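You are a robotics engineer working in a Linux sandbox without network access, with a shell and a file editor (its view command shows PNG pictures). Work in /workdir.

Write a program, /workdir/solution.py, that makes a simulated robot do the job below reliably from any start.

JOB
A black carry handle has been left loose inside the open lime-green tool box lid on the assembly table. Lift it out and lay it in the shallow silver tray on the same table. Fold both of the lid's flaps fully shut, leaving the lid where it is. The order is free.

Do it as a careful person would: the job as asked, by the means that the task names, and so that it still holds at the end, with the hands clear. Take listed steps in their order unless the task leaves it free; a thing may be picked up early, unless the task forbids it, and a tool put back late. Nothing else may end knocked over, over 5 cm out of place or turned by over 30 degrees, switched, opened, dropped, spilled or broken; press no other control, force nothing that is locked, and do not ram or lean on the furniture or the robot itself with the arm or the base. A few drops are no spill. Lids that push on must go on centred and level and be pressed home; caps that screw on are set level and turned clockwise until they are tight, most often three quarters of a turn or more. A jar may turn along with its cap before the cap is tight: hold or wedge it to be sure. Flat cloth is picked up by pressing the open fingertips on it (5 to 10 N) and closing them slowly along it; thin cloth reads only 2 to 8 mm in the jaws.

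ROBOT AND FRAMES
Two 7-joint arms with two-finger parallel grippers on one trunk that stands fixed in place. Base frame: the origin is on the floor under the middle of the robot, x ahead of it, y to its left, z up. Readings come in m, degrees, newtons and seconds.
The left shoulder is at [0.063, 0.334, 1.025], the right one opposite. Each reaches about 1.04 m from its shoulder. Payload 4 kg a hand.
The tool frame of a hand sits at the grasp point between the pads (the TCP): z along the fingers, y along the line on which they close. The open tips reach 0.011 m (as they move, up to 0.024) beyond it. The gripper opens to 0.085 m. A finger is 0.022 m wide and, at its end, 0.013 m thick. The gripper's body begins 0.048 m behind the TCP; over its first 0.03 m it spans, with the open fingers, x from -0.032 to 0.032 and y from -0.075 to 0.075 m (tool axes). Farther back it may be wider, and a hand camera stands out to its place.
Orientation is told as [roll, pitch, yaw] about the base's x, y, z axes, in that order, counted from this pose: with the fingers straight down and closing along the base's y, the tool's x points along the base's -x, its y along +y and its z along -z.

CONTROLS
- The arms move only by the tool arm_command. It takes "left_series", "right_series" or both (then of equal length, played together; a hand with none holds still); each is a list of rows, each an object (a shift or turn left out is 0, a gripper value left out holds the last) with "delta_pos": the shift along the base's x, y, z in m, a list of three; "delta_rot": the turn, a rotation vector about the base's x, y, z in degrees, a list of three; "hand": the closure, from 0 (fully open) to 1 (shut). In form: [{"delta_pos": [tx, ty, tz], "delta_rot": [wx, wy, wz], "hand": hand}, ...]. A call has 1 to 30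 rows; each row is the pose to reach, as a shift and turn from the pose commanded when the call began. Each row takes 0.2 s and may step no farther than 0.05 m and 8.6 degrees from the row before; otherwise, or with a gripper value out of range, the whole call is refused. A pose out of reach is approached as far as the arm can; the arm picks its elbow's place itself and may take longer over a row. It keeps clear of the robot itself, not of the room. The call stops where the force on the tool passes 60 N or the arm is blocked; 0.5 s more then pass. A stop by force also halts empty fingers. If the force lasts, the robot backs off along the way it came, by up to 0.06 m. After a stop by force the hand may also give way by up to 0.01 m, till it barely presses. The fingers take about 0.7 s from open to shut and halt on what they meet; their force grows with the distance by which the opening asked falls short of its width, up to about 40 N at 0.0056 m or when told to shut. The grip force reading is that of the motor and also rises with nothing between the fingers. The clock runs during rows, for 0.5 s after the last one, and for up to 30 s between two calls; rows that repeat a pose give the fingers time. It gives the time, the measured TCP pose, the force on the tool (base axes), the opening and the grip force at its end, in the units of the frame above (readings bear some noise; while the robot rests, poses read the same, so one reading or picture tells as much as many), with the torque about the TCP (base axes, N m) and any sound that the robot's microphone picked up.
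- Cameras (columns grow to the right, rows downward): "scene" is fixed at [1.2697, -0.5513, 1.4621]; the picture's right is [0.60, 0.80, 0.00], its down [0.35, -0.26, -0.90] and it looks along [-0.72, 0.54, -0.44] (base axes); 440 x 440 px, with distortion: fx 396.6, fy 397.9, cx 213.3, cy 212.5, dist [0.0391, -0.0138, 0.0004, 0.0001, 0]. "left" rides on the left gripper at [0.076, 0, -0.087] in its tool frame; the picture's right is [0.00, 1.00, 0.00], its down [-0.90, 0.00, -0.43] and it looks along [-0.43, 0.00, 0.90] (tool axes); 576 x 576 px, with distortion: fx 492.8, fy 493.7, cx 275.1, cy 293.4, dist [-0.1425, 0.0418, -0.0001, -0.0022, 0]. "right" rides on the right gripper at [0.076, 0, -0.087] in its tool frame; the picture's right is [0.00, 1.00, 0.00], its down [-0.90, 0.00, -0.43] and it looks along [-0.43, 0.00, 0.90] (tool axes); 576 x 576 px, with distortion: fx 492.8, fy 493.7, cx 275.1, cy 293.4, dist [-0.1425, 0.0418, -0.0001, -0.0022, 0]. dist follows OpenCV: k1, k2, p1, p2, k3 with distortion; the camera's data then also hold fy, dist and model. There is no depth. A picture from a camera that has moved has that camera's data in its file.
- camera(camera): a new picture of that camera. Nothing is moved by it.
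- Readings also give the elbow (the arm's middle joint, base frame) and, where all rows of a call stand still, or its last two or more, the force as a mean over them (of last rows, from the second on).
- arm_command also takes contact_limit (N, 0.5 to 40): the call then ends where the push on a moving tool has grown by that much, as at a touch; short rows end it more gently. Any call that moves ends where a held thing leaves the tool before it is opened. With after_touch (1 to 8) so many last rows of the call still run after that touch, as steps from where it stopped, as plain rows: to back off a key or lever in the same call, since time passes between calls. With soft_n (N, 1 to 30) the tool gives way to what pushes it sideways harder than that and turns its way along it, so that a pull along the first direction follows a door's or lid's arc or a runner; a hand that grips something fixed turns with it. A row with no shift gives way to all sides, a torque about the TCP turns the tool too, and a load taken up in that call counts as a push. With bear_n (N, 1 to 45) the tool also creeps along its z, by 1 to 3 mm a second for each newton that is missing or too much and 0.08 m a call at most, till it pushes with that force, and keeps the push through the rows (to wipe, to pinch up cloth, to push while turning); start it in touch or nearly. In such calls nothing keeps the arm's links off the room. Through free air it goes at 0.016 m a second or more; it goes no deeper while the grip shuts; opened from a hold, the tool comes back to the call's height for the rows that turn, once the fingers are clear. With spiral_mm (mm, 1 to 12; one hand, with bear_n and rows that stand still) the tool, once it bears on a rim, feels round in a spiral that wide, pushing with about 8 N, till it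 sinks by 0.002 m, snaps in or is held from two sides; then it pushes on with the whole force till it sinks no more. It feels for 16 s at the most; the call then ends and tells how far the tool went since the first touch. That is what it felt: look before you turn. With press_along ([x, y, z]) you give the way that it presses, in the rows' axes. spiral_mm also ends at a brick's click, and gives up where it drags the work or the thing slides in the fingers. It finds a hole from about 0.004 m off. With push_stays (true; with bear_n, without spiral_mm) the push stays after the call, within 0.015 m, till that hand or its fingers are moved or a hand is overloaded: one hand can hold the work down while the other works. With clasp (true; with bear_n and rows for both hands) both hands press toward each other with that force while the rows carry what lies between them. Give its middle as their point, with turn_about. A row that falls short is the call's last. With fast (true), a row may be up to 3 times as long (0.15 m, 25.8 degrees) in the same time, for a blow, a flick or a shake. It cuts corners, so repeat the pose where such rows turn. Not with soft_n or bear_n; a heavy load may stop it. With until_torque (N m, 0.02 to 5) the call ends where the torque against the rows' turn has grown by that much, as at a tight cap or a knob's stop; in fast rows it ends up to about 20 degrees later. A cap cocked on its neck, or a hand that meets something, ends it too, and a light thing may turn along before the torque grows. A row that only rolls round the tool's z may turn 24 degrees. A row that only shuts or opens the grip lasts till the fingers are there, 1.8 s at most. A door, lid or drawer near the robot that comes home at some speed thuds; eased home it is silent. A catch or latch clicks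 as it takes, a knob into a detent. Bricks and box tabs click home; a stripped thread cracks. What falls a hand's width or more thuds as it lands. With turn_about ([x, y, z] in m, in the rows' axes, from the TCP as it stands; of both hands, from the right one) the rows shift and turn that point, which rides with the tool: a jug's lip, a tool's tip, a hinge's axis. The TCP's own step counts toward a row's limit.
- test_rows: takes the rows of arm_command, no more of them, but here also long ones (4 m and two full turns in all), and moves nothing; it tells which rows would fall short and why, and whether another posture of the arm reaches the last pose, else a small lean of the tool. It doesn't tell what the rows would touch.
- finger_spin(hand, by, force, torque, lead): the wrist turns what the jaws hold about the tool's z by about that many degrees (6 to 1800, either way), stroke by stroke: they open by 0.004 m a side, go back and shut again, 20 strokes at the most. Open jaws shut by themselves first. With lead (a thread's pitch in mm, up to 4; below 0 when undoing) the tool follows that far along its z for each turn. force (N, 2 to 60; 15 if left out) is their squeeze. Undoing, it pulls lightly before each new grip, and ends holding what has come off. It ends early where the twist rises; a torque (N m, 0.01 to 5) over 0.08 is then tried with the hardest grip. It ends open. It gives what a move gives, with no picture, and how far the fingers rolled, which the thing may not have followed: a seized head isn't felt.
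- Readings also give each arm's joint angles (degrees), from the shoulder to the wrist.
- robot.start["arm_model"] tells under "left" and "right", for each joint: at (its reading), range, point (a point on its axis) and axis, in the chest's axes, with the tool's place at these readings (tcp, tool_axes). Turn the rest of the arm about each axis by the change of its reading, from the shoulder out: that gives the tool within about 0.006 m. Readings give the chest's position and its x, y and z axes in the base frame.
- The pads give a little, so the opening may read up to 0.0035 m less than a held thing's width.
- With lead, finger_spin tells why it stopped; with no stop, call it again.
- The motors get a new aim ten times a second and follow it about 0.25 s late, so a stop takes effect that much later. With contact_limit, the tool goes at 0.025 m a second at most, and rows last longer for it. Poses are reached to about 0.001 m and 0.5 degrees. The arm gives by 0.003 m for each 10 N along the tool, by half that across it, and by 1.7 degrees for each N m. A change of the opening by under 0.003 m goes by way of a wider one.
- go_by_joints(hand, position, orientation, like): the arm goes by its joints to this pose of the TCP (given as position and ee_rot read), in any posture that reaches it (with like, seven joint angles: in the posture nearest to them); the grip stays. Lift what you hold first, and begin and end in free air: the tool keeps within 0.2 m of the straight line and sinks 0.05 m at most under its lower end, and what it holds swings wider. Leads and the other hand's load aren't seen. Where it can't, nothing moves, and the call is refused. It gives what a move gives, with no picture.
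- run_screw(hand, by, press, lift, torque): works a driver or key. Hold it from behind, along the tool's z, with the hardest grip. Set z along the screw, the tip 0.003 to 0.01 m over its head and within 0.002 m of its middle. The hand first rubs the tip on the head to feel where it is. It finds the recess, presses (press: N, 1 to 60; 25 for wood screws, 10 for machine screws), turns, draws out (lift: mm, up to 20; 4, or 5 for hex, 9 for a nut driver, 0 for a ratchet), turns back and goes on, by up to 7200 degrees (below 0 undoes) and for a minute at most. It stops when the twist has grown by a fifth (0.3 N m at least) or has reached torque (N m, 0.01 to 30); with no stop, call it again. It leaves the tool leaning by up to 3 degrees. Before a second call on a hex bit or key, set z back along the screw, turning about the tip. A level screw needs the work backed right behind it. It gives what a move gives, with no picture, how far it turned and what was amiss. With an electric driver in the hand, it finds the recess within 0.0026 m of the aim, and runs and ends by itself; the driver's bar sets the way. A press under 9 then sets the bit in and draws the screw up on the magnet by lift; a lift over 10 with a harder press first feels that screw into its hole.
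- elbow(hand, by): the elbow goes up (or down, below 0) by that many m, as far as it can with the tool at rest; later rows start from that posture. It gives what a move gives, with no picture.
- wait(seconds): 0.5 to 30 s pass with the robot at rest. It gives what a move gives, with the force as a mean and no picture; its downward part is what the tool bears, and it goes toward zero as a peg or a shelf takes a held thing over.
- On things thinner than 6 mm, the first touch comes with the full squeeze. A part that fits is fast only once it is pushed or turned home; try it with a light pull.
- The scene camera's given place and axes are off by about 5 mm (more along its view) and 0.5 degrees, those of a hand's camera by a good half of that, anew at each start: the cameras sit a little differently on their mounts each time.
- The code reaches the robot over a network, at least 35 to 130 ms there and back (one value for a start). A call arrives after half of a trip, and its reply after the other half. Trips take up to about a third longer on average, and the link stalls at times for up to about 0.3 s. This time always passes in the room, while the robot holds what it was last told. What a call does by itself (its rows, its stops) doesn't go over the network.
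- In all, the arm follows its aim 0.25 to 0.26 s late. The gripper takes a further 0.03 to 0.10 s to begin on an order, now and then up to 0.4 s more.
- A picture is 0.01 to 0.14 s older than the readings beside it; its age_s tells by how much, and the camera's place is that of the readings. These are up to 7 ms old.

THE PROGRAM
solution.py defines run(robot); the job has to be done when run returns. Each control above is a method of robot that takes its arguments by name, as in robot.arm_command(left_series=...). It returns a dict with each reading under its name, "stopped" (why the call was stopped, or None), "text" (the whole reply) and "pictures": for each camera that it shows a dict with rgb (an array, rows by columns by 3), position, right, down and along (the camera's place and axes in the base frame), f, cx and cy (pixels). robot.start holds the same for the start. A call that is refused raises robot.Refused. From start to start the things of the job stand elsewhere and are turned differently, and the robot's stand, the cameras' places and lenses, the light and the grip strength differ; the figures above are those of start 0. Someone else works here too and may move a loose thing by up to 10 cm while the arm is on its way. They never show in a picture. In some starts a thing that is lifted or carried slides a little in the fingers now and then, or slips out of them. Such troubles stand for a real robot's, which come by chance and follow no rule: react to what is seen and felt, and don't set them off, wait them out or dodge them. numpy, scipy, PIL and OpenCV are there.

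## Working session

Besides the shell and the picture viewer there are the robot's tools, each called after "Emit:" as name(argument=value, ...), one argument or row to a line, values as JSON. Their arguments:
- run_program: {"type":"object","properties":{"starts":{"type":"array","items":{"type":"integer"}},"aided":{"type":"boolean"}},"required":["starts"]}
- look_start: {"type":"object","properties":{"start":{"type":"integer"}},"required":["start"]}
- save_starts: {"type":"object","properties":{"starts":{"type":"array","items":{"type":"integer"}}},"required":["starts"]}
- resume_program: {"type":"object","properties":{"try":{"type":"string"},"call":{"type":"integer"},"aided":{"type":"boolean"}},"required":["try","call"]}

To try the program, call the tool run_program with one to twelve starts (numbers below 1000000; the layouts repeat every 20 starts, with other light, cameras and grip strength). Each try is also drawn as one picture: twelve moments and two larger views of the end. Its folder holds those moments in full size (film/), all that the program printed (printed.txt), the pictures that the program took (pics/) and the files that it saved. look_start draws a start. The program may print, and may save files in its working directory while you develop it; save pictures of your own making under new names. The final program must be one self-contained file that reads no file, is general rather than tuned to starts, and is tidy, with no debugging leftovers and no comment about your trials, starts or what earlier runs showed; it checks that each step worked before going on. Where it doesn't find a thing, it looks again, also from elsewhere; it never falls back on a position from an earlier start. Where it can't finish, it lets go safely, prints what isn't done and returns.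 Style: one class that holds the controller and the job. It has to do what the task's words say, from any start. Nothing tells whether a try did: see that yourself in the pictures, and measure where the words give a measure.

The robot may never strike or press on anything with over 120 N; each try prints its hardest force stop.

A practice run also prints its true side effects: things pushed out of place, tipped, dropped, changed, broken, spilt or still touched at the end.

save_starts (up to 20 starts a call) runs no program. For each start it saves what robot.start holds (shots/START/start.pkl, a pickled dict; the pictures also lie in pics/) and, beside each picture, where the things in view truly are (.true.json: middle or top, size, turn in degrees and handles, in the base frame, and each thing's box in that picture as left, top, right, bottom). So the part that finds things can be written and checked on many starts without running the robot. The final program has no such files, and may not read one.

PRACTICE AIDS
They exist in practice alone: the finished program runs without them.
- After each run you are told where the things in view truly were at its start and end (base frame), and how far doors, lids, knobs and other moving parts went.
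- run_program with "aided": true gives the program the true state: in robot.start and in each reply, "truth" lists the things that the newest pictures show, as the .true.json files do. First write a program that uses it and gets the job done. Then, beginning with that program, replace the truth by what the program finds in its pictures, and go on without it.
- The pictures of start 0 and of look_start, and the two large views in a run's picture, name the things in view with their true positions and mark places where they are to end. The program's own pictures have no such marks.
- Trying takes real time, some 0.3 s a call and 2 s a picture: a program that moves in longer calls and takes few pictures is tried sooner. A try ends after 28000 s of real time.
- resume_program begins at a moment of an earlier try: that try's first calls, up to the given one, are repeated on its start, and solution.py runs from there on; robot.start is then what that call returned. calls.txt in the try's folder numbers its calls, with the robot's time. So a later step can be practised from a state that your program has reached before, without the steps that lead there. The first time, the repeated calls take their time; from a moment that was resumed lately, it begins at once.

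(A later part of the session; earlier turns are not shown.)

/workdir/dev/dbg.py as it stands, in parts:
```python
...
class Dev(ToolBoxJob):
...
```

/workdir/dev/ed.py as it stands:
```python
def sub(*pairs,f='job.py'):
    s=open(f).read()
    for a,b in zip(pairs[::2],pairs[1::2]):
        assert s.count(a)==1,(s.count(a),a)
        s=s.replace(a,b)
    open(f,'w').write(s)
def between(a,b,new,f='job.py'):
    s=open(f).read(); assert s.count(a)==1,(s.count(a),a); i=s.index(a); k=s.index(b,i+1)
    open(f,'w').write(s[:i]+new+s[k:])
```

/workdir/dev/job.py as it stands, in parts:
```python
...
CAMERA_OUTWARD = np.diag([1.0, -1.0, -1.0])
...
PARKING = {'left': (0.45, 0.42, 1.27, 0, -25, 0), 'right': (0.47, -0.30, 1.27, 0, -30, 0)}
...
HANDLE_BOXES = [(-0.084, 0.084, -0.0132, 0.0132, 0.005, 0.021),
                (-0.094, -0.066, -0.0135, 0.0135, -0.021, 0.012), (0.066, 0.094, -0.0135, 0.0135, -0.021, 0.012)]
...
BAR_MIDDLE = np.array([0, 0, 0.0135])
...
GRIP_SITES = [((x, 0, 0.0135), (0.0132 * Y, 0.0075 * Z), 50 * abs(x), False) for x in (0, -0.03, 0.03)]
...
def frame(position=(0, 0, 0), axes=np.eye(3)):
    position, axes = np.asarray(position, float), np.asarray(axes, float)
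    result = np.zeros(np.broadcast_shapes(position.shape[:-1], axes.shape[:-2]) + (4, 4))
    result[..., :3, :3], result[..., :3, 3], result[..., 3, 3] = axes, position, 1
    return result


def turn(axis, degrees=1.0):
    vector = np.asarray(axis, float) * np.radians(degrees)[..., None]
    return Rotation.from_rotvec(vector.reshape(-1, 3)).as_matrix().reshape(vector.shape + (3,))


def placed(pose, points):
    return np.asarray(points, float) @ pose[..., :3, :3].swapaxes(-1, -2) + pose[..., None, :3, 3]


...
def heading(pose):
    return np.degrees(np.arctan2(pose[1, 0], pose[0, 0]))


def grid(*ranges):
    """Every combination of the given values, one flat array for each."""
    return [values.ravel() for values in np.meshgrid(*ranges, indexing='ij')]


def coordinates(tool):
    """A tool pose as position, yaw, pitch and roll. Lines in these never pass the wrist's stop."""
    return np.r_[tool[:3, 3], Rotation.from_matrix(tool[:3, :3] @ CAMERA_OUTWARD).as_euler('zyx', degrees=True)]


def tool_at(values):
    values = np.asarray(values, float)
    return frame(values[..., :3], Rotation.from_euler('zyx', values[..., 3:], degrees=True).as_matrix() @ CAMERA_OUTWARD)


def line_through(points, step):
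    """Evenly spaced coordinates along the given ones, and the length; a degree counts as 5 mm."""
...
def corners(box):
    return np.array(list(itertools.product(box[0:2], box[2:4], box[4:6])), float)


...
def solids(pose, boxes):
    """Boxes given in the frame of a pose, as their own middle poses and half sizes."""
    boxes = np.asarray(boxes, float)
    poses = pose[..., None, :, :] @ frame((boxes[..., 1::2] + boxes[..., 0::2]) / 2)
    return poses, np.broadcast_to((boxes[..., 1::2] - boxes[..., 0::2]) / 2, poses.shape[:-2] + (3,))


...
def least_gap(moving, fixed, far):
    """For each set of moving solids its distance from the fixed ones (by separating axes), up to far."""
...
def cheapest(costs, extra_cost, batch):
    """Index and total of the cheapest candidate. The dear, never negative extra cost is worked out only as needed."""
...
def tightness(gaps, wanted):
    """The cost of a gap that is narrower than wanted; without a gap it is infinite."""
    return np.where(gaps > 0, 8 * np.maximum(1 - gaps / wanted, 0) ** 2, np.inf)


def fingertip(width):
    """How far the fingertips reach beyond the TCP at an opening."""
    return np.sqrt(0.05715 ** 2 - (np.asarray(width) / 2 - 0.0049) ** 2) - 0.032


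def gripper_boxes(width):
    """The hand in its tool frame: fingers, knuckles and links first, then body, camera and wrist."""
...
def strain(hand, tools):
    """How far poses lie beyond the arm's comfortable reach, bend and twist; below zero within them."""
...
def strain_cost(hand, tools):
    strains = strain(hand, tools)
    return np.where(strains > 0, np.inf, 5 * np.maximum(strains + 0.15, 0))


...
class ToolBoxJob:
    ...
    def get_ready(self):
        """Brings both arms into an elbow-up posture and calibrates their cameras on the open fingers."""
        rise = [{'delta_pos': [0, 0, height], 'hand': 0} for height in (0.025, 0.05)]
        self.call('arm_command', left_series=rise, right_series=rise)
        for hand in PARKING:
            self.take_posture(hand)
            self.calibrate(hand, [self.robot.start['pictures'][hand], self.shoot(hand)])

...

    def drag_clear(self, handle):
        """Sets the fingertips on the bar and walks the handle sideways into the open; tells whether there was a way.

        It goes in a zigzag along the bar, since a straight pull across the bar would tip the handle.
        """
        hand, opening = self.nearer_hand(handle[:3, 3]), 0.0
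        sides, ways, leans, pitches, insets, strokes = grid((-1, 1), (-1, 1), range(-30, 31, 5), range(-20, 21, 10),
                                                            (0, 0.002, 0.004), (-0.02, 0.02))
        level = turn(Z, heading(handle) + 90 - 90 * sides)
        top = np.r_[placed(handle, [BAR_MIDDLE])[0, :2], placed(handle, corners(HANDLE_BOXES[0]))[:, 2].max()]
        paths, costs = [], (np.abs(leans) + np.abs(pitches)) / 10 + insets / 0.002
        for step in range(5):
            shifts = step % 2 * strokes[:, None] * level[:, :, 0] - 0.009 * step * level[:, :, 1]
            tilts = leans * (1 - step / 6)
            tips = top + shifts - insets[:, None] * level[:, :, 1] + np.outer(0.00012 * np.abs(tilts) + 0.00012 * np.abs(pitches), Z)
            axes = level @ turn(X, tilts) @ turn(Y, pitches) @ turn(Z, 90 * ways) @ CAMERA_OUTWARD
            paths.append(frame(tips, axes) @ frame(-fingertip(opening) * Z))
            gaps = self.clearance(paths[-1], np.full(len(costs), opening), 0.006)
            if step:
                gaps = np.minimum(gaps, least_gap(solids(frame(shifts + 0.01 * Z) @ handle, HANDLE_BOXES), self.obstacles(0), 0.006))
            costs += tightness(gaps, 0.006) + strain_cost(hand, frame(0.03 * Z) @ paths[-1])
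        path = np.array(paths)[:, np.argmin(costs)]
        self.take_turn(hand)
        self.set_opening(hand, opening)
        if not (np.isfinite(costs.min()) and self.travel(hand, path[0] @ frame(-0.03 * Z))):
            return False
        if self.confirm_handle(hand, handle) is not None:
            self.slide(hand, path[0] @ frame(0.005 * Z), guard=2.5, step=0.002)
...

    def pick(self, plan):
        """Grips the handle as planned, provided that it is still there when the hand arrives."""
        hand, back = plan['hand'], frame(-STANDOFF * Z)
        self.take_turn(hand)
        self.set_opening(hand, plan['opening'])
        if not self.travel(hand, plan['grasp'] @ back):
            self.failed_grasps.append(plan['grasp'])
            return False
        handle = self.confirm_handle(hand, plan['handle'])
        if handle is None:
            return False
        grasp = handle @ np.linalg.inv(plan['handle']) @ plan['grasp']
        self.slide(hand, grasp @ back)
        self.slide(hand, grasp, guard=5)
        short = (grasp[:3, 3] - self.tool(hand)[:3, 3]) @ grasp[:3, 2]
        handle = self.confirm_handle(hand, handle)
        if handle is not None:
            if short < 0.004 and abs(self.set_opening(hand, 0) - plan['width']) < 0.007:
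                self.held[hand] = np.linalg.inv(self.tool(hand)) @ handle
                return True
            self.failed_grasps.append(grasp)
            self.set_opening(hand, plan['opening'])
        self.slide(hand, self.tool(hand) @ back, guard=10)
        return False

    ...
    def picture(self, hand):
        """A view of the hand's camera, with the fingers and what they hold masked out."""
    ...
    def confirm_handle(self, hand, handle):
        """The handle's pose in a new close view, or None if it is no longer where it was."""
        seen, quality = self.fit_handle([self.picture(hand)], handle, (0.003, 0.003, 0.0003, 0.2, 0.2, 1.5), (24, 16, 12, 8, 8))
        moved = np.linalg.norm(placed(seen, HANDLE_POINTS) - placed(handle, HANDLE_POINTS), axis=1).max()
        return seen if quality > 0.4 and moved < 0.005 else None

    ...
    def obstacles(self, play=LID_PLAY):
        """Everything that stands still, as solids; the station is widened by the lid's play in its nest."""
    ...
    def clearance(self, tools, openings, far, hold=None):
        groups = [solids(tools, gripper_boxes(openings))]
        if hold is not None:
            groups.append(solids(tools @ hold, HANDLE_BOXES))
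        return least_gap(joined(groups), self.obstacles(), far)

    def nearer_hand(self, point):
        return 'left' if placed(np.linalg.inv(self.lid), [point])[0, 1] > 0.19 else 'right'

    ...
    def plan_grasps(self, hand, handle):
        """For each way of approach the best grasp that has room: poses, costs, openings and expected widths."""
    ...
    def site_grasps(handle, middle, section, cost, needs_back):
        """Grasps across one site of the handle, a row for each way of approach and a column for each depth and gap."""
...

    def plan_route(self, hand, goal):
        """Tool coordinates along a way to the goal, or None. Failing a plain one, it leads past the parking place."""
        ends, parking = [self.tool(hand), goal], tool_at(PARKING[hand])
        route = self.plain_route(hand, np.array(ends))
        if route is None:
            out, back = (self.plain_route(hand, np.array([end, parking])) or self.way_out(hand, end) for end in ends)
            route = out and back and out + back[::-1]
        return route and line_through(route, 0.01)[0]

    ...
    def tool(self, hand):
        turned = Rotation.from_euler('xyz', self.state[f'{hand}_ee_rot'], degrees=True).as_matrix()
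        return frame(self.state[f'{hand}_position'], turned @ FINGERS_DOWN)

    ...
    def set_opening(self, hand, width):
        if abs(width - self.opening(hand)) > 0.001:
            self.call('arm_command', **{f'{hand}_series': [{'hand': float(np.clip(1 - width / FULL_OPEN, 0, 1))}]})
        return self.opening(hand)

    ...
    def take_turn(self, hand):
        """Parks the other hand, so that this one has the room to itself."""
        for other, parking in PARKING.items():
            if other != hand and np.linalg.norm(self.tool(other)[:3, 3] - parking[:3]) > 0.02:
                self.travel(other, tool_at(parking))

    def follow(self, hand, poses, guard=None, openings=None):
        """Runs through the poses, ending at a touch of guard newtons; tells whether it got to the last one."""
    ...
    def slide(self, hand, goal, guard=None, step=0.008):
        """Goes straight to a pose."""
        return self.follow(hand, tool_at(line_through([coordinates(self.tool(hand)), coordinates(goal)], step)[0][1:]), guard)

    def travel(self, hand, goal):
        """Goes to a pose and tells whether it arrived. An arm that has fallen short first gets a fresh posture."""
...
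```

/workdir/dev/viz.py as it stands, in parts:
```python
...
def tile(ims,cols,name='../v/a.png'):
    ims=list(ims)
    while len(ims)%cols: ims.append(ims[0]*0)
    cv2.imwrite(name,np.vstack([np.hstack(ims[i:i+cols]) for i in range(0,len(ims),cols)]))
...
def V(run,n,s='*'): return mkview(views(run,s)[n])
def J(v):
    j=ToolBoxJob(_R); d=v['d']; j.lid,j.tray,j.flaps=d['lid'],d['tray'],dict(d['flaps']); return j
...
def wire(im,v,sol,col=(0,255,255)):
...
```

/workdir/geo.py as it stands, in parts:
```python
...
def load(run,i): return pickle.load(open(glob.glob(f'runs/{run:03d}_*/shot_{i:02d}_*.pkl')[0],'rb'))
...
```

Emit:
run_program(
  starts=[13,100,104,105,106,107,108,109],
  aided=true,
)

```text
start 13: the program ran to its end; ended at 331 s after 135 calls; force stops 0; side effects: none; picture: runs/035_start13/film.png
truly, at the start (base frame, m): carry handle middle [0.69, -0.255, 0.97], turned -90.0 degrees; left flap of lid number one middle [0.753, -0.205, 1.03], turned to 91.0 degrees (shut 0.0, open 98.0); right flap of lid number one middle [0.753, -0.453, 1.03], turned to 88.0 degrees (shut 0.0, open 98.0); left closing rod middle [0.598, -0.168, 0.981], turned to -0.0 degrees (shut 0.0, open 80.0); right closing rod middle [0.598, -0.493, 0.981], turned to -0.0 degrees (shut 0.0, open 80.0); right press ram middle [0.728, 0.164, 0.948], slid to 0.0 (shut 0.0, open 0.05)
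truly, at the end (base frame, m): carry handle middle [0.629, 0.106, 0.864], turned 102.0 degrees; left flap of lid number one middle [0.753, -0.25, 0.986], turned to -0.0 degrees (shut 0.0, open 98.0); right flap of lid number one middle [0.753, -0.409, 0.986], turned to -0.0 degrees (shut 0.0, open 98.0); left closing rod middle [0.598, -0.168, 0.981], turned to -0.0 degrees (shut 0.0, open 80.0); right closing rod middle [0.598, -0.493, 0.981], turned to -0.0 degrees (shut 0.0, open 80.0); tool box lid number one middle [0.752, -0.329, 0.967], turned -90.0 degrees; weighing tray middle [0.559, 0.51, 0.858], turned 141.0 degrees
truly, parts that move: left flap of lid number one turns from 0 (shut) to 98 (open) degrees: 91 at the start, -0 to 95.9 on the way, -0 at the end; right flap of lid number one turns from 0 (shut) to 98 (open) degrees: 88 at the start, -0 to 88.1 on the way, -0 at the end; left closing rod turns from 0 (shut) to 80 (open) degrees: -0 at the start, -0 to -0 on the way, -0 at the end; right closing rod turns from 0 (shut) to 80 (open) degrees: -0 at the start, -0 to -0 on the way, -0 at the end; right press ram slides from 0 (shut) to 50 (open) mm: 0 at the start, 0 to 0 on the way, 0 at the end; left press ram slides from 0 (shut) to 50 (open) mm: 0 at the start, 0 to 0 on the way, 0 at the end
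Stopped: there is no room to grip the handle.
Not done: the handle is not in the tray.

start 100: the program ran to its end; ended at 239 s after 98 calls; force stops 0; side effects: none; picture: runs/035_start100/film.png
truly, at the start (base frame, m): carry handle middle [0.64, -0.205, 0.97], turned -90.0 degrees; weighing tray top [0.624, 0.587, 0.854], turned -27.0 degrees; left flap of lid number one middle [0.703, -0.155, 1.03], turned to 91.0 degrees (shut 0.0, open 98.0); right flap of lid number one middle [0.703, -0.403, 1.03], turned to 88.0 degrees (shut 0.0, open 98.0); left closing rod middle [0.548, -0.118, 0.981], turned to -0.0 degrees (shut 0.0, open 80.0); right closing rod middle [0.548, -0.443, 0.981], turned to -0.0 degrees (shut 0.0, open 80.0); right press ram middle [0.678, 0.214, 0.948], slid to 0.0 (shut 0.0, open 0.05); tool box lid number one middle [0.702, -0.279, 0.967], turned -90.0 degrees
truly, at the end (base frame, m): carry handle middle [0.625, 0.591, 0.875], turned -115.0 degrees; weighing tray top [0.624, 0.587, 0.854], turned -27.0 degrees; left flap of lid number one middle [0.703, -0.2, 0.986], turned to -0.0 degrees (shut 0.0, open 98.0); right flap of lid number one middle [0.703, -0.36, 0.986], turned to -0.0 degrees (shut 0.0, open 98.0); right closing rod middle [0.548, -0.443, 0.981], turned to -0.0 degrees (shut 0.0, open 80.0); left closing rod middle [0.548, -0.118, 0.981], turned to -0.0 degrees (shut 0.0, open 80.0); tool box lid number one middle [0.702, -0.279, 0.967], turned -90.0 degrees; right press ram middle [0.678, 0.214, 0.948], slid to 0.0 (shut 0.0, open 0.05)
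truly, parts that move: left flap of lid number one turns from 0 (shut) to 98 (open) degrees: 91 at the start, -0 to 91 on the way, -0 at the end; right flap of lid number one turns from 0 (shut) to 98 (open) degrees: 88 at the start, -0 to 88 on the way, -0 at the end; left closing rod turns from 0 (shut) to 80 (open) degrees: -0 at the start, -0 to -0 on the way, -0 at the end; right closing rod turns from 0 (shut) to 80 (open) degrees: -0 at the start, -0 to -0 on the way, -0 at the end; right press ram slides from 0 (shut) to 50 (open) mm: 0 at the start, 0 to 0 on the way, 0 at the end; left press ram slides from 0 (shut) to 50 (open) mm: 0 at the start, 0 to 0 on the way, 0 at the end
Done.

start 104: the program ran to its end; ended at 265 s after 110 calls; force stops 0; side effects: none; picture: runs/035_start104/film.png
truly, at the start (base frame, m): carry handle middle [0.69, -0.155, 0.97], turned -90.0 degrees; left flap of lid number one middle [0.753, -0.105, 1.03], turned to 91.0 degrees (shut 0.0, open 98.0); right flap of lid number one middle [0.753, -0.353, 1.03], turned to 88.0 degrees (shut 0.0, open 98.0); left closing rod middle [0.598, -0.067, 0.981], turned to -0.0 degrees (shut 0.0, open 80.0); right closing rod middle [0.598, -0.393, 0.981], turned to -0.0 degrees (shut 0.0, open 80.0)
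truly, at the end (base frame, m): carry handle middle [0.593, 0.408, 0.875], turned -68.0 degrees; weighing tray top [0.593, 0.41, 0.854], turned -158.0 degrees; left flap of lid number one middle [0.753, -0.151, 0.986], turned to -0.0 degrees (shut 0.0, open 98.0); right flap of lid number one middle [0.753, -0.31, 0.986], turned to -0.0 degrees (shut 0.0, open 98.0); right closing rod middle [0.598, -0.393, 0.981], turned to -0.0 degrees (shut 0.0, open 80.0); left closing rod middle [0.598, -0.067, 0.981], turned to -0.0 degrees (shut 0.0, open 80.0); tool box lid number one middle [0.752, -0.23, 0.967], turned -90.0 degrees; weighing tray middle [0.593, 0.41, 0.858], turned -158.0 degrees
truly, parts that move: left flap of lid number one turns from 0 (shut) to 98 (open) degrees: 91 at the start, -0 to 91 on the way, -0 at the end; right flap of lid number one turns from 0 (shut) to 98 (open) degrees: 88 at the start, -0 to 88 on the way, -0 at the end; left closing rod turns from 0 (shut) to 80 (open) degrees: -0 at the start, -0 to -0 on the way, -0 at the end; right closing rod turns from 0 (shut) to 80 (open) degrees: -0 at the start, -0 to -0 on the way, -0 at the end; left press ram slides from 0 (shut) to 50 (open) mm: 0 at the start, 0 to 0 on the way, 0 at the end; right press ram slides from 0 (shut) to 50 (open) mm: 0 at the start, 0 to 0 on the way, 0 at the end
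Done.

start 105: the program ran to its end; ended at 241 s after 97 calls; force stops 0; side effects: none; picture: runs/035_start105/film.png
truly, at the start (base frame, m): carry handle middle [0.69, -0.205, 0.97], turned -90.0 degrees; left flap of lid number one middle [0.753, -0.155, 1.03], turned to 91.0 degrees (shut 0.0, open 98.0); right flap of lid number one middle [0.753, -0.403, 1.03], turned to 88.0 degrees (shut 0.0, open 98.0); left closing rod middle [0.598, -0.118, 0.981], turned to -0.0 degrees (shut 0.0, open 80.0); right press ram middle [0.728, 0.214, 0.948], slid to 0.0 (shut 0.0, open 0.05)
truly, at the end (base frame, m): carry handle middle [0.672, 0.449, 0.875], turned -69.0 degrees; weighing tray top [0.672, 0.452, 0.854], turned -159.0 degrees; left flap of lid number one middle [0.754, -0.201, 0.986], turned to -0.0 degrees (shut 0.0, open 98.0); right flap of lid number one middle [0.753, -0.36, 0.986], turned to -0.0 degrees (shut 0.0, open 98.0); right closing rod middle [0.598, -0.443, 0.981], turned to -0.0 degrees (shut 0.0, open 80.0); left closing rod middle [0.598, -0.118, 0.981], turned to -0.0 degrees (shut 0.0, open 80.0); tool box lid number one middle [0.752, -0.28, 0.967], turned -90.0 degrees
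truly, parts that move: left flap of lid number one turns from 0 (shut) to 98 (open) degrees: 91 at the start, -0 to 91 on the way, -0 at the end; right flap of lid number one turns from 0 (shut) to 98 (open) degrees: 88 at the start, -0 to 88 on the way, -0 at the end; left closing rod turns from 0 (shut) to 80 (open) degrees: -0 at the start, -0 to -0 on the way, -0 at the end; right press ram slides from 0 (shut) to 50 (open) mm: 0 at the start, 0 to 0 on the way, 0 at the end; right closing rod turns from 0 (shut) to 80 (open) degrees: -0 at the start, -0 to -0 on the way, -0 at the end; left press ram slides from 0 (shut) to 50 (open) mm: 0 at the start, 0 to 0 on the way, 0 at the end
Done.

start 106: the program ran to its end; ended at 252 s after 98 calls; force stops 0; side effects: none; picture: runs/035_start106/film.png
truly, at the start (base frame, m): carry handle middle [0.69, -0.205, 0.97], turned -90.0 degrees; left flap of lid number one middle [0.753, -0.155, 1.03], turned to 91.0 degrees (shut 0.0, open 98.0); right flap of lid number one middle [0.753, -0.403, 1.03], turned to 88.0 degrees (shut 0.0, open 98.0); right closing rod middle [0.598, -0.443, 0.981], turned to -0.0 degrees (shut 0.0, open 80.0); left closing rod middle [0.598, -0.118, 0.981], turned to -0.0 degrees (shut 0.0, open 80.0)
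truly, at the end (base frame, m): carry handle middle [0.643, 0.491, 0.875], turned 169.0 degrees; weighing tray top [0.641, 0.498, 0.854], turned -101.0 degrees; left flap of lid number one middle [0.753, -0.201, 0.986], turned to -0.0 degrees (shut 0.0, open 98.0); right flap of lid number one middle [0.753, -0.36, 0.986], turned to -0.0 degrees (shut 0.0, open 98.0); right closing rod middle [0.598, -0.443, 0.981], turned to -0.0 degrees (shut 0.0, open 80.0); left closing rod middle [0.598, -0.118, 0.981], turned to -0.0 degrees (shut 0.0, open 80.0); tool box lid number one middle [0.752, -0.279, 0.967], turned -90.0 degrees
truly, parts that move: left flap of lid number one turns from 0 (shut) to 98 (open) degrees: 91 at the start, -0 to 91 on the way, -0 at the end; right flap of lid number one turns from 0 (shut) to 98 (open) degrees: 88 at the start, -0 to 88.1 on the way, -0 at the end; right closing rod turns from 0 (shut) to 80 (open) degrees: -0 at the start, -0 to -0 on the way, -0 at the end; left closing rod turns from 0 (shut) to 80 (open) degrees: -0 at the start, -0 to -0 on the way, -0 at the end; left press ram slides from 0 (shut) to 50 (open) mm: 0 at the start, 0 to 0 on the way, 0 at the end; right press ram slides from 0 (shut) to 50 (open) mm: 0 at the start, 0 to 0 on the way, 0 at the end
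Done.

start 107: the program ran to its end; ended at 278 s after 110 calls; force stops 0; side effects: none; picture: runs/035_start107/film.png
truly, at the start (base frame, m): carry handle middle [0.64, -0.255, 0.97], turned -90.0 degrees; weighing tray top [0.615, 0.489, 0.854], turned -116.0 degrees; left flap of lid number one middle [0.703, -0.205, 1.03], turned to 91.0 degrees (shut 0.0, open 98.0); right flap of lid number one middle [0.703, -0.453, 1.03], turned to 88.0 degrees (shut 0.0, open 98.0); left closing rod middle [0.548, -0.167, 0.981], turned to -0.0 degrees (shut 0.0, open 80.0); right closing rod middle [0.548, -0.493, 0.981], turned to -0.0 degrees (shut 0.0, open 80.0); tool box lid number one middle [0.702, -0.329, 0.967], turned -90.0 degrees
truly, at the end (base frame, m): carry handle middle [0.614, 0.491, 0.875], turned 155.0 degrees; weighing tray top [0.615, 0.489, 0.854], turned -116.0 degrees; left flap of lid number one middle [0.703, -0.25, 0.986], turned to -0.0 degrees (shut 0.0, open 98.0); right flap of lid number one middle [0.704, -0.409, 0.986], turned to -0.0 degrees (shut 0.0, open 98.0); left closing rod middle [0.548, -0.167, 0.981], turned to -0.0 degrees (shut 0.0, open 80.0); right closing rod middle [0.548, -0.493, 0.981], turned to -0.0 degrees (shut 0.0, open 80.0); tool box lid number one middle [0.702, -0.329, 0.967], turned -90.0 degrees
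truly, parts that move: left flap of lid number one turns from 0 (shut) to 98 (open) degrees: 91 at the start, -0 to 91 on the way, -0 at the end; right flap of lid number one turns from 0 (shut) to 98 (open) degrees: 88 at the start, -0 to 88 on the way, -0 at the end; left closing rod turns from 0 (shut) to 80 (open) degrees: -0 at the start, -0 to -0 on the way, -0 at the end; right closing rod turns from 0 (shut) to 80 (open) degrees: -0 at the start, -0 to -0 on the way, -0 at the end; left press ram slides from 0 (shut) to 50 (open) mm: 0 at the start, 0 to 0 on the way, 0 at the end; right press ram slides from 0 (shut) to 50 (open) mm: 0 at the start, 0 to 0 on the way, 0 at the end
Done.

start 108: the program ran to its end; ended at 234 s after 97 calls; force stops 0; side effects: none; picture: runs/035_start108/film.png
truly, at the start (base frame, m): carry handle middle [0.69, -0.255, 0.97], turned -90.0 degrees; weighing tray top [0.562, 0.349, 0.854], turned 30.0 degrees; left flap of lid number one middle [0.753, -0.205, 1.03], turned to 91.0 degrees (shut 0.0, open 98.0); right flap of lid number one middle [0.753, -0.453, 1.03], turned to 88.0 degrees (shut 0.0, open 98.0); left closing rod middle [0.598, -0.168, 0.981], turned to -0.0 degrees (shut 0.0, open 80.0); right closing rod middle [0.598, -0.493, 0.981], turned to -0.0 degrees (shut 0.0, open 80.0)
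truly, at the end (base frame, m): carry handle middle [0.56, 0.351, 0.875], turned -59.0 degrees; weighing tray top [0.562, 0.349, 0.854], turned 30.0 degrees; left flap of lid number one middle [0.753, -0.25, 0.986], turned to -0.0 degrees (shut 0.0, open 98.0); right flap of lid number one middle [0.753, -0.409, 0.986], turned to -0.0 degrees (shut 0.0, open 98.0); left closing rod middle [0.598, -0.168, 0.981], turned to -0.0 degrees (shut 0.0, open 80.0); right closing rod middle [0.598, -0.493, 0.981], turned to -0.0 degrees (shut 0.0, open 80.0); tool box lid number one middle [0.752, -0.329, 0.967], turned -90.0 degrees; weighing tray middle [0.562, 0.349, 0.858], turned 30.0 degrees
truly, parts that move: left flap of lid number one turns from 0 (shut) to 98 (open) degrees: 91 at the start, -0 to 91 on the way, -0 at the end; right flap of lid number one turns from 0 (shut) to 98 (open) degrees: 88 at the start, -0 to 88 on the way, -0 at the end; left closing rod turns from 0 (shut) to 80 (open) degrees: -0 at the start, -0 to -0 on the way, -0 at the end; right closing rod turns from 0 (shut) to 80 (open) degrees: -0 at the start, -0 to -0 on the way, -0 at the end; left press ram slides from 0 (shut) to 50 (open) mm: 0 at the start, 0 to 0 on the way, 0 at the end; right press ram slides from 0 (shut) to 50 (open) mm: 0 at the start, 0 to 0 on the way, 0 at the end
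Done.

start 109: the program ran to its end; ended at 245 s after 99 calls; force stops 0; side effects: none; picture: runs/035_start109/film.png
truly, at the start (base frame, m): carry handle middle [0.699, -0.255, 0.97], turned -90.0 degrees; weighing tray top [0.53, 0.512, 0.854], turned -100.0 degrees; left flap of lid number one middle [0.762, -0.205, 1.03], turned to 91.0 degrees (shut 0.0, open 98.0); right flap of lid number one middle [0.762, -0.453, 1.03], turned to 88.0 degrees (shut 0.0, open 98.0); left closing rod middle [0.598, -0.168, 0.981], turned to -0.0 degrees (shut 0.0, open 80.0); right closing rod middle [0.598, -0.493, 0.981], turned to -0.0 degrees (shut 0.0, open 80.0); right press ram middle [0.728, 0.164, 0.948], slid to 0.0 (shut 0.0, open 0.05)
truly, at the end (base frame, m): carry handle middle [0.533, 0.508, 0.875], turned 171.0 degrees; weighing tray top [0.53, 0.512, 0.854], turned -100.0 degrees; left flap of lid number one middle [0.762, -0.251, 0.986], turned to -0.0 degrees (shut 0.0, open 98.0); right flap of lid number one middle [0.762, -0.41, 0.986], turned to -0.0 degrees (shut 0.0, open 98.0); left closing rod middle [0.598, -0.168, 0.981], turned to -0.0 degrees (shut 0.0, open 80.0); right closing rod middle [0.598, -0.493, 0.981], turned to -0.0 degrees (shut 0.0, open 80.0); tool box lid number one middle [0.761, -0.33, 0.967], turned -90.0 degrees; weighing tray middle [0.53, 0.512, 0.858], turned -100.0 degrees
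truly, parts that move: left flap of lid number one turns from 0 (shut) to 98 (open) degrees: 91 at the start, -0 to 91 on the way, -0 at the end; right flap of lid number one turns from 0 (shut) to 98 (open) degrees: 88 at the start, -0 to 88 on the way, -0 at the end; left closing rod turns from 0 (shut) to 80 (open) degrees: -0 at the start, -0 to -0 on the way, -0 at the end; right closing rod turns from 0 (shut) to 80 (open) degrees: -0 at the start, -0 to -0 on the way, -0 at the end; right press ram slides from 0 (shut) to 50 (open) mm: 0 at the start, 0 to 0 on the way, 0 at the end; left press ram slides from 0 (shut) to 50 (open) mm: 0 at the start, 0 to 0 on the way, 0 at the end
Done.
```

```bash
cd /workdir; ./lg 035 13 | cut -c1-215; grep -c "heard.*0, -12, " runs/035*/log.txt | tr '\n' ' '; grep -c "confirm_handle -> None\|held thing" runs/035*/log.txt | tr '\n' ' '
```

```text
#11 v3 find_lid [ 0.753  -0.3303] 0.10 (90.771,87.865) TRUE [ 0.752 -0.33 ] 91.0 88.0
#16 v5 find_tray P[-0.1912,0.8405,0.854,0.0,0.0,140.9] TRUE [-0.1925,0.8406,0.858] yaw 141.0 tilt 0
#21 v7 find_handle -> P[-0.0623,0.0752,0.9703,0.2,0.0,-0.1] q=0.78 TRUE [-0.0628,0.0754,0.97] yaw -90.0 tilt 0
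#21 v7 plan_transfer -> {hand=right grasp=T[-0.062,0.07,0.997,0,0,20] o=0.041 w=0.029 grip_cost=3.512 place=T[-0.16,0.305,0.898,0,0,20] to_tray=False cost=18.587} 
   #30 t=64.8 right stop=the held thing left th ['heard: thud'] T[-0.126,0.134,1.199,0,-22,20] F=[0.2,1.8,0.1]
#30 v9 travel(right,T[-0.16,0.305,0.928,0,0,20]) -> False 
#30 v9 deliver -> [0.634,-0.193,0.965] 
#35 v11 find_lid [ 0.7531 -0.3303] -0.04 (93.817,87.859) TRUE [ 0.752 -0.33 ] 93.9 88.0
#39 v13 find_handle -> P[-0.0491,0.0668,0.9627,-90.1,0.1,-1.9] q=0.76 TRUE [-0.0502,0.0673,0.963] yaw 88.0 tilt 94
#39 v13 plan_transfer -> {hand=right grasp=T[-0.053,0.073,0.99,-2,-8,12] o=0.028 w=0.019 grip_cost=6.591 place=T[-0.164,0.301,0.891,0,-8,12] to_tray=False cost=23.140} 
   #50 t=109.1 right stop=F T[-0.164,0.302,0.898,0,-8,12] F=[-0.1,0.7,0.6]
#52 v15 deliver -> [0.587,-0.041,0.87] 
#57 v17 find_handle -> P[-0.1606,0.292,0.8635,-90.2,0,-0.4] q=0.74 TRUE [-0.1613,0.2912,0.864] yaw 89.0 tilt 94
#57 v17 plan_transfer -> {hand=left grasp=T[-0.161,0.307,0.883,0,0,-4] o=0.040 w=0.016 grip_cost=0.261 place=T[-0.203,0.829,0.887,141,-2,3] to_tray=True cost=2.481} 
   #66 t=153.7 left stop=the held thing left th ['heard: thud'] T[-0.167,0.351,1.166,-1,-22,-2] F=[0.4,0.4,0.5]
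#66 v19 travel(left,T[-0.242,0.877,1.221,0,-15,21]) -> False 
#66 v19 look_at(left,[0.56,0.51,0.854],0.400) 
#66 v19 track_tray -> False 
#66 v19 deliver -> [0.594,0.007,0.87] 
#71 v21 find_handle -> P[-0.1237,0.436,0.8636,-90.2,0,11.5] q=0.70 TRUE [-0.1244,0.4362,0.864] yaw 102.0 tilt 94
#71 v21 plan_transfer 
#72 v21 drag_clear -> False 
#78 v23 find_lid [ 0.7531 -0.3303] 0.02 (96.622,87.800) TRUE [ 0.752 -0.33 ] 95.9 88.0
   #84 t=206.2 right stop=None ['heard: thud'] T[-0.004,0.029,1.016,0,-12,33] F=[0.8,-0.1,-0.1]
#94 v25 find_lid [ 0.7529 -0.3282] 0.07 (0.000,88.335) TRUE [ 0.752 -0.329] -0.0 88.1
   #100 t=246.3 right stop=None ['heard: thud'] T[-0.004,-0.029,1.014,0,-12,-33] F=[0.9,-0.1,0.6]
   #104 t=256.3 right stop=F T[-0.033,-0.05,1.016,0,-10,0] F=[-0.9,-0.2,0.9]
#111 v27 find_handle -> P[-0.1225,0.4344,0.8635,-90.2,0,11.3] q=0.72 TRUE [-0.1234,0.4344,0.864] yaw 102.0 tilt 94
#111 v27 plan_transfer 
#112 v27 drag_clear -> False 
#118 v29 find_lid [ 0.753 -0.329] 0.23 (0.000,0.000) TRUE [ 0.752 -0.329] -0.0 -0.0
#127 v31 find_lid [ 0.7521 -0.329 ] 0.36 (0.000,0.000) TRUE [ 0.752 -0.329] -0.0 -0.0
end t=330.9 calls=135 undone=['handle'] cpu=86
runs/035_start100/log.txt:1 runs/035_start104/log.txt:1 runs/035_start105/log.txt:1 runs/035_start106/log.txt:1 runs/035_start107/log.txt:0 runs/035_start108/log.txt:0 runs/035_start109/log.txt:1 runs/035_start13/log.txt:2 runs/035_start100/log.txt:0 runs/035_start104/log.txt:1 runs/035_start105/log.txt:0 runs/035_start106/log.txt:0 runs/035_start107/log.txt:1 runs/035_start108/log.txt:0 runs/035_start109/log.txt:0 runs/035_start13/log.txt:2 
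```

```bash
cd /workdir/dev; cat > t35.py <<'EOF'
from viz import *
ims=[]
for n in (19,20,25,26):
    v=V(35,n,13); j=J(v); L=j.lid
    H=L@frame((-0.1237,0.436,0.8636),Rotation.from_euler('xyz',(-90.2,0,11.5),degrees=True).as_matrix())
    im=np.uint8(v['rgb'][...,::-1]).copy(); wire(im,v,j.obstacles(0)); wire(im,v,solids(H,HANDLE_BOXES),(0,0,255)); ims.append(im)
    if n in (19,25):
      for hand in PARKING:
        g,c,o,w=j.plan_grasps(hand,H); print(n,hand,len(c),np.sort(c)[:3])
tile(ims[:2],2)
opts=[j.site_grasps(H,*s) for s in GRIP_SITES]
for k,(g,c,o,w) in enumerate(opts):
    if not len(g): continue
    g=g.reshape(-1,4,4);o=np.broadcast_to(o,c.shape).ravel();w=w.ravel()
    gap=np.min([j.clearance(g,o,0.02),j.clearance(g,w,0.02)],axis=0)
    for b in np.argsort(-gap)[:2]: print(k,gap[b].round(4),np.round(coordinates(np.linalg.inv(L)@g[b]),3).tolist(),[strain(h,g[b]).round(2) for h in PARKING])
EOF
python3 t35.py
```

```text
19 left 0 []
19 right 0 []
25 left 0 []
25 right 0 []
0 -0.0091 [-0.131, 0.431, 0.881, 8.37, -9.852, 46.023] [np.float64(-0.22), np.float64(-0.22)]
0 -0.0105 [-0.131, 0.432, 0.883, 8.933, -10.424, 42.202] [np.float64(-0.3), np.float64(-0.3)]
1 -0.0078 [-0.156, 0.426, 0.881, 8.785, -0.543, 40.657] [np.float64(-0.18), np.float64(-0.35)]
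1 -0.008 [-0.153, 0.429, 0.881, 8.326, 7.961, 43.42] [np.float64(0.32), np.float64(-0.28)]
2 -0.0148 [-0.095, 0.444, 0.874, 7.752, 8.52, 47.422] [np.float64(0.69), np.float64(-0.2)]
2 -0.0148 [-0.095, 0.444, 0.874, -172.248, 8.52, 47.422] [np.float64(0.69), np.float64(0.68)]
3 -0.0054 [-0.19, 0.395, 0.883, -116.686, 21.119, 37.904] [np.float64(0.49), np.float64(-0.31)]
3 -0.0058 [-0.191, 0.395, 0.884, -116.686, 21.119, 37.904] [np.float64(0.48), np.float64(-0.31)]
6 -0.0112 [-0.049, 0.423, 0.88, -42.924, -8.596, 44.747] [np.float64(0.4), np.float64(-0.25)]
6 -0.0119 [-0.048, 0.425, 0.878, -42.924, -8.596, 44.747] [np.float64(0.39), np.float64(-0.25)]
```

View /workdir/v/a.png

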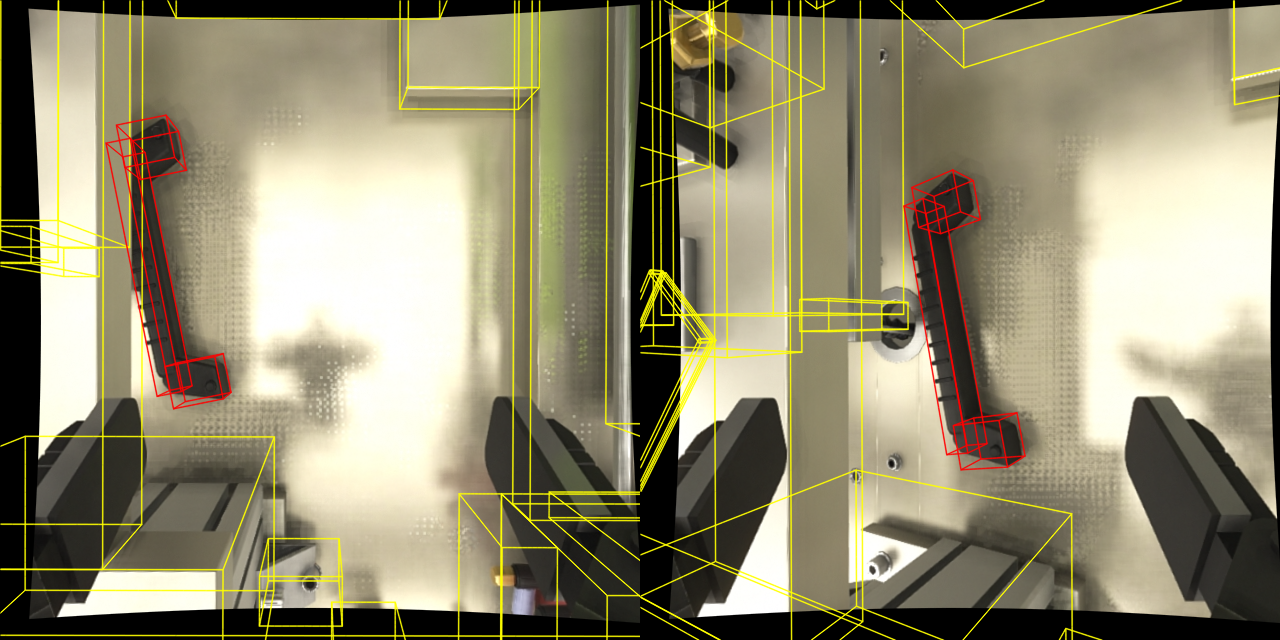

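```bash
cd /workdir/dev; cat > t36.py <<'EOF'
from viz import *
v=V(35,25,13); j=J(v); L=j.lid; ob=j.obstacles()
for c,o in (([-0.156, 0.426, 0.881, 8.785, -0.543, 40.657],0.03),([-0.156, 0.426, 0.881, 8.785, -8, 34],0.03),([-0.19, 0.395, 0.883, -116.686, 21.119, 37.904],0.03)):
    T=L@tool_at(c); P,h=solids(T,gripper_boxes(o)); print(c)
    for a in range(len(P)):
        for b in range(len(ob[0])):
            g=least_gap((P[None,a:a+1],h[None,a:a+1]),(ob[0][b:b+1],ob[1][b:b+1]),0.02)[0]
            if g<0.006: print('  ',a,gripper_boxes(o)[a].round(3).tolist(),(np.linalg.inv(L)@ob[0][b])[:3,3].round(2),ob[1][b].round(2),round(g,4))
EOF
python3 t36.py
```

```text
[-0.156, 0.426, 0.881, 8.785, -0.543, 40.657]
   0 [-0.011, 0.011, 0.015, 0.028, -0.04, 0.024] [-0.08  0.54  0.8 ] [0.38 0.86 0.05] -0.0069
   8 [-0.055, 0.055, -0.058, 0.058, -0.17, -0.079] [-0.05  0.45  1.01] [0.2  0.05 0.02] -0.0066
[-0.156, 0.426, 0.881, 8.785, -8, 34]
   0 [-0.011, 0.011, 0.015, 0.028, -0.04, 0.024] [-0.08  0.54  0.8 ] [0.38 0.86 0.05] -0.0064
   8 [-0.055, 0.055, -0.058, 0.058, -0.17, -0.079] [-0.3   0.45  0.94] [0.07 0.09 0.09] -0.0093
   8 [-0.055, 0.055, -0.058, 0.058, -0.17, -0.079] [-0.05  0.45  1.01] [0.2  0.05 0.02] -0.0186
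   9 [0.04, 0.1, -0.035, 0.035, -0.125, -0.068] [-0.05  0.45  1.01] [0.2  0.05 0.02] -0.0027
   10 [-0.065, 0.065, -0.065, 0.065, -0.38, -0.17] [-0.3   0.45  0.94] [0.07 0.09 0.09] 0.0014
[-0.19, 0.395, 0.883, -116.686, 21.119, 37.904]
   0 [-0.011, 0.011, 0.015, 0.028, -0.04, 0.024] [-0.3   0.45  0.94] [0.07 0.09 0.09] 0.0039
   1 [-0.014, 0.014, 0.041, 0.047, -0.029, -0.009] [-0.3   0.45  0.94] [0.07 0.09 0.09] -0.0007
   2 [-0.014, 0.014, 0.041, 0.052, -0.029, -0.015] [-0.3   0.45  0.94] [0.07 0.09 0.09] -0.0032
   3 [-0.011, 0.011, -0.028, -0.015, -0.04, 0.024] [-0.08  0.54  0.8 ] [0.38 0.86 0.05] -0.0046
   6 [-0.02, 0.02, -0.043, 0.043, -0.08, -0.019] [-0.3   0.45  0.94] [0.07 0.09 0.09] 0.0038
   8 [-0.055, 0.055, -0.058, 0.058, -0.17, -0.079] [-0.05  0.45  1.01] [0.2  0.05 0.02] 0.0029
```

```bash
cd /workdir/dev; cat > e.py <<'EOF'
from ed import *
between("    def drag_clear(self, handle):","    def pick(self, plan):",'''    def drag_clear(self, handle):
        """Sets the shut fingertips on the bar and walks the handle sideways into the open; tells whether there was a way."""
        for hand in sorted(PARKING, key=lambda hand: hand != self.nearer_hand(handle[:3, 3])):
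            path = self.plan_drag(hand, handle)
            if path is None:
                continue
            self.take_turn(hand)
            self.set_opening(hand, 0)
            if not self.travel(hand, path[0] @ frame(-0.03 * Z)):
                continue
            if self.confirm_handle(hand, handle) is not None:
                self.slide(hand, frame(0.004 * Z) @ path[0], guard=2.5, step=0.004)
                if not self.slide(hand, frame(-0.005 * Z) @ path[0], guard=2.5, step=0.002):
                    path[:, 2, 3] += self.tool(hand)[2, 3] - path[0, 2, 3] - 0.0015
                    self.follow(hand, tool_at(line_through([coordinates(pose) for pose in path], 0.005)[0]), guard=12)
                self.slide(hand, frame(0.005 * Z) @ self.tool(hand) @ frame(-0.025 * Z), guard=10)
            return True
        return False

''')
sub("    def plan_route(self, hand, goal):",'''    def plan_drag(self, hand, handle):
        """Tool poses that draw the handle 36 mm sideways, or None. They zigzag, since a straight pull would tip it."""
        options = grid((-1, 1), (0, -0.04, 0.04), (0, 0.3, 0.6, 0.85), (-0.02, 0.02), (0, 90, 180, 270),
                       range(-10, 56, 5), (0, 1 / 6), range(-20, 21, 10))
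        bar = placed(handle, corners(HANDLE_BOXES[0]))
        half_width = np.ptp(bar @ turn(Z, heading(handle))[:, 1]) / 2

        def walk(step, sides, sites, insets, strokes, yaws, leans, rightings, pitches):
            """The tool poses at a step, and how far the handle has moved by then."""
            level = turn(Z, heading(handle) + 90 - 90 * sides)
            shifts = step % 2 * strokes[:, None] * level[:, :, 0] - 0.009 * step * level[:, :, 1]
            contacts = placed(handle, BAR_MIDDLE + np.outer(sites, X)) - half_width * insets[:, None] * level[:, :, 1]
            contacts[:, 2] += bar[:, 2].max() - bar[:, 2].mean() - 0.071 * abs(handle[2, 0])
            axes = level @ turn(X, leans * (1 - step * rightings)) @ turn(Y, pitches) @ turn(Z, yaws) @ CAMERA_OUTWARD
            down = -axes[:, 2]
            lowest = np.clip(down / 0.3, -1, 1) * (0.006, 0.009, fingertip(0) - 0.005) + 0.005 * down
            return frame(contacts + shifts, axes) @ frame(-lowest), shifts

        def extra_cost(chosen):
            totals = np.zeros(len(chosen))
            for step in range(5):
                live = np.isfinite(totals)
                tools, shifts = walk(step, *(option[chosen[live]] for option in options))
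                gaps = self.clearance(tools, 0.0, 0.006)
                if step:
                    moved = solids(frame(shifts + 0.01 * Z) @ handle, HANDLE_BOXES)
                    gaps = np.minimum(gaps, least_gap(moved, self.obstacles(0), 0.006))
                totals[live] += tightness(gaps, 0.006) + strain_cost(hand, tools @ frame(-0.03 * Z))
                if np.isinf(totals).all():
                    break
            return totals

        _, sites, insets, _, _, leans, _, pitches = options
        costs = 50 * np.abs(sites) + 3 * insets ** 2 + (np.abs(leans) + np.abs(pitches)) / 10
        best, _ = cheapest(costs + strain_cost(hand, walk(0, *options)[0]), extra_cost, 1000)
        return None if best is None else np.array([walk(step, *(option[[best]] for option in options))[0][0] for step in range(5)])

    def plan_route(self, hand, goal):''')
EOF
python3 e.py; cat > t37.py <<'EOF'
from viz import *
import time
def P(j,p): return j.lid@frame(p[:3],Rotation.from_euler('xyz',p[3:],degrees=True).as_matrix())
for run,n,p in ((35,19,(-0.1237,0.436,0.8636,-90.2,0,11.5)),(35,19,(-0.1237,0.46,0.8636,-90.2,0,0)),(35,19,(-0.1237,0.42,0.871,0,0,0)),(33,11,(-0.0582,0.1057,0.9701,0.1,0.0,0.9)),(33,11,(-0.0582,0.108,0.9701,0.1,0.0,0.))):
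    v=V(run,n,13); j=J(v); H=P(j,p)
    for hand in PARKING:
        t=time.time(); r=j.plan_drag(hand,H); print(p,hand,'%.0fs'%(time.time()-t), None if r is None else ([np.round(coordinates(np.linalg.inv(j.lid)@q),3).tolist() for q in r[[0,4]]], j.clearance(r,0.,0.02).round(4)))
EOF
python3 t37.py
```

```text
(-0.1237, 0.436, 0.8636, -90.2, 0, 11.5) left 3s None
(-0.1237, 0.436, 0.8636, -90.2, 0, 11.5) right 1s None
(-0.1237, 0.46, 0.8636, -90.2, 0, 0) left 3s None
(-0.1237, 0.46, 0.8636, -90.2, 0, 0) right 1s None
(-0.1237, 0.42, 0.871, 0, 0, 0) left 3s None
(-0.1237, 0.42, 0.871, 0, 0, 0) right 1s ([[-0.124, 0.408, 0.917, -90.0, 0.0, 40.0], [-0.124, 0.372, 0.917, -90.0, 0.0, 40.0]], array([0.0042, 0.0111, 0.018 , 0.0182, 0.0129]))
(-0.0582, 0.1057, 0.9701, 0.1, 0.0, 0.9) left 0s None
(-0.0582, 0.1057, 0.9701, 0.1, 0.0, 0.9) right 1s ([[-0.057, 0.097, 1.018, -89.118, -9.766, 15.151], [-0.056, 0.062, 1.017, -89.09, -9.92, 5.157]], array([0.0062, 0.0134, 0.0179, 0.0166, 0.0147]))
(-0.0582, 0.108, 0.9701, 0.1, 0.0, 0.0) left 0s None
(-0.0582, 0.108, 0.9701, 0.1, 0.0, 0.0) right 1s ([[-0.058, 0.1, 1.017, 90.0, 0.0, 15.0], [-0.058, 0.064, 1.017, 90.0, 0.0, 15.0]], array([0.0051, 0.0125, 0.012 , 0.02  , 0.0166]))
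```

```bash
cd /workdir/dev; cat job.py dbg.py > ../solution.py; cat >> ../solution.py <<'EOF'
def run(robot):
    j=Dev(robot); j.get_ready()
    j.slide('left',tool_at((0.5,0.28,1.33,0,0,-80)),step=0.03)
    out=[]
    for yaw in (0,90,-90):
        j.slide('right',tool_at((0.55,-0.12,1.16,yaw,0,0)),step=0.03); j.set_opening('right',0.03)
        j.picture('left'); out.append(j.tool('right'))
    pickle.dump(j.views,open('views.pkl','wb')); pickle.dump(out,open('tools.pkl','wb'))
EOF
```

```text
(no output)
```

Emit:
run_program(
  starts=[0],
  aided=true,
)

```text
start 0: the program ran to its end; ended at 37 s after 14 calls; force stops 0; side effects: none; picture: runs/036_start0/film.png
truly, at the start (base frame, m): carry handle middle [0.64, -0.205, 0.97], turned -90.0 degrees; weighing tray top [0.624, 0.587, 0.854], turned -27.0 degrees; left flap of lid number one middle [0.703, -0.155, 1.03], turned to 91.0 degrees (shut 0.0, open 98.0); right flap of lid number one middle [0.703, -0.403, 1.03], turned to 88.0 degrees (shut 0.0, open 98.0); left closing rod middle [0.548, -0.118, 0.981], turned to -0.0 degrees (shut 0.0, open 80.0); right closing rod middle [0.548, -0.443, 0.981], turned to -0.0 degrees (shut 0.0, open 80.0); tool box lid number one middle [0.702, -0.279, 0.967], turned -90.0 degrees; right press ram middle [0.678, 0.214, 0.948], slid to 0.0 (shut 0.0, open 0.05)
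truly, at the end (base frame, m): carry handle middle [0.64, -0.205, 0.97], turned -90.0 degrees; weighing tray top [0.624, 0.587, 0.854], turned -27.0 degrees; left flap of lid number one middle [0.703, -0.155, 1.03], turned to 91.0 degrees (shut 0.0, open 98.0); right flap of lid number one middle [0.703, -0.403, 1.03], turned to 88.0 degrees (shut 0.0, open 98.0); left closing rod middle [0.548, -0.118, 0.981], turned to -0.0 degrees (shut 0.0, open 80.0); tool box lid number one middle [0.702, -0.279, 0.967], turned -90.0 degrees; right closing rod middle [0.548, -0.443, 0.981], turned to -0.0 degrees (shut 0.0, open 80.0); right press ram middle [0.678, 0.214, 0.948], slid to 0.0 (shut 0.0, open 0.05)
truly, parts that move: left flap of lid number one turns from 0 (shut) to 98 (open) degrees: 91 at the start, 91 to 91 on the way, 91 at the end; right flap of lid number one turns from 0 (shut) to 98 (open) degrees: 88 at the start, 88 to 88 on the way, 88 at the end; left closing rod turns from 0 (shut) to 80 (open) degrees: -0 at the start, -0 to -0 on the way, -0 at the end; right closing rod turns from 0 (shut) to 80 (open) degrees: -0 at the start, -0 to -0 on the way, -0 at the end; right press ram slides from 0 (shut) to 50 (open) mm: 0 at the start, 0 to 0 on the way, 0 at the end
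```

```bash
cd /workdir/dev; cat > t38.py <<'EOF'
from viz import *
T=pickle.load(open('../runs/036_start0/tools.pkl','rb')); ims=[]
for n in range(2):
    v=V(36,n); im=np.uint8(255*(v['rgb'][...,::-1]/255)**0.6).copy(); wire(im,v,solids(T[n],gripper_boxes(0.03))); ims.append(cv2.resize(im[:620,100:540],None,fx=1.5,fy=1.5))
tile(ims,2)
EOF
python3 t38.py
```

```text
(no output)
```

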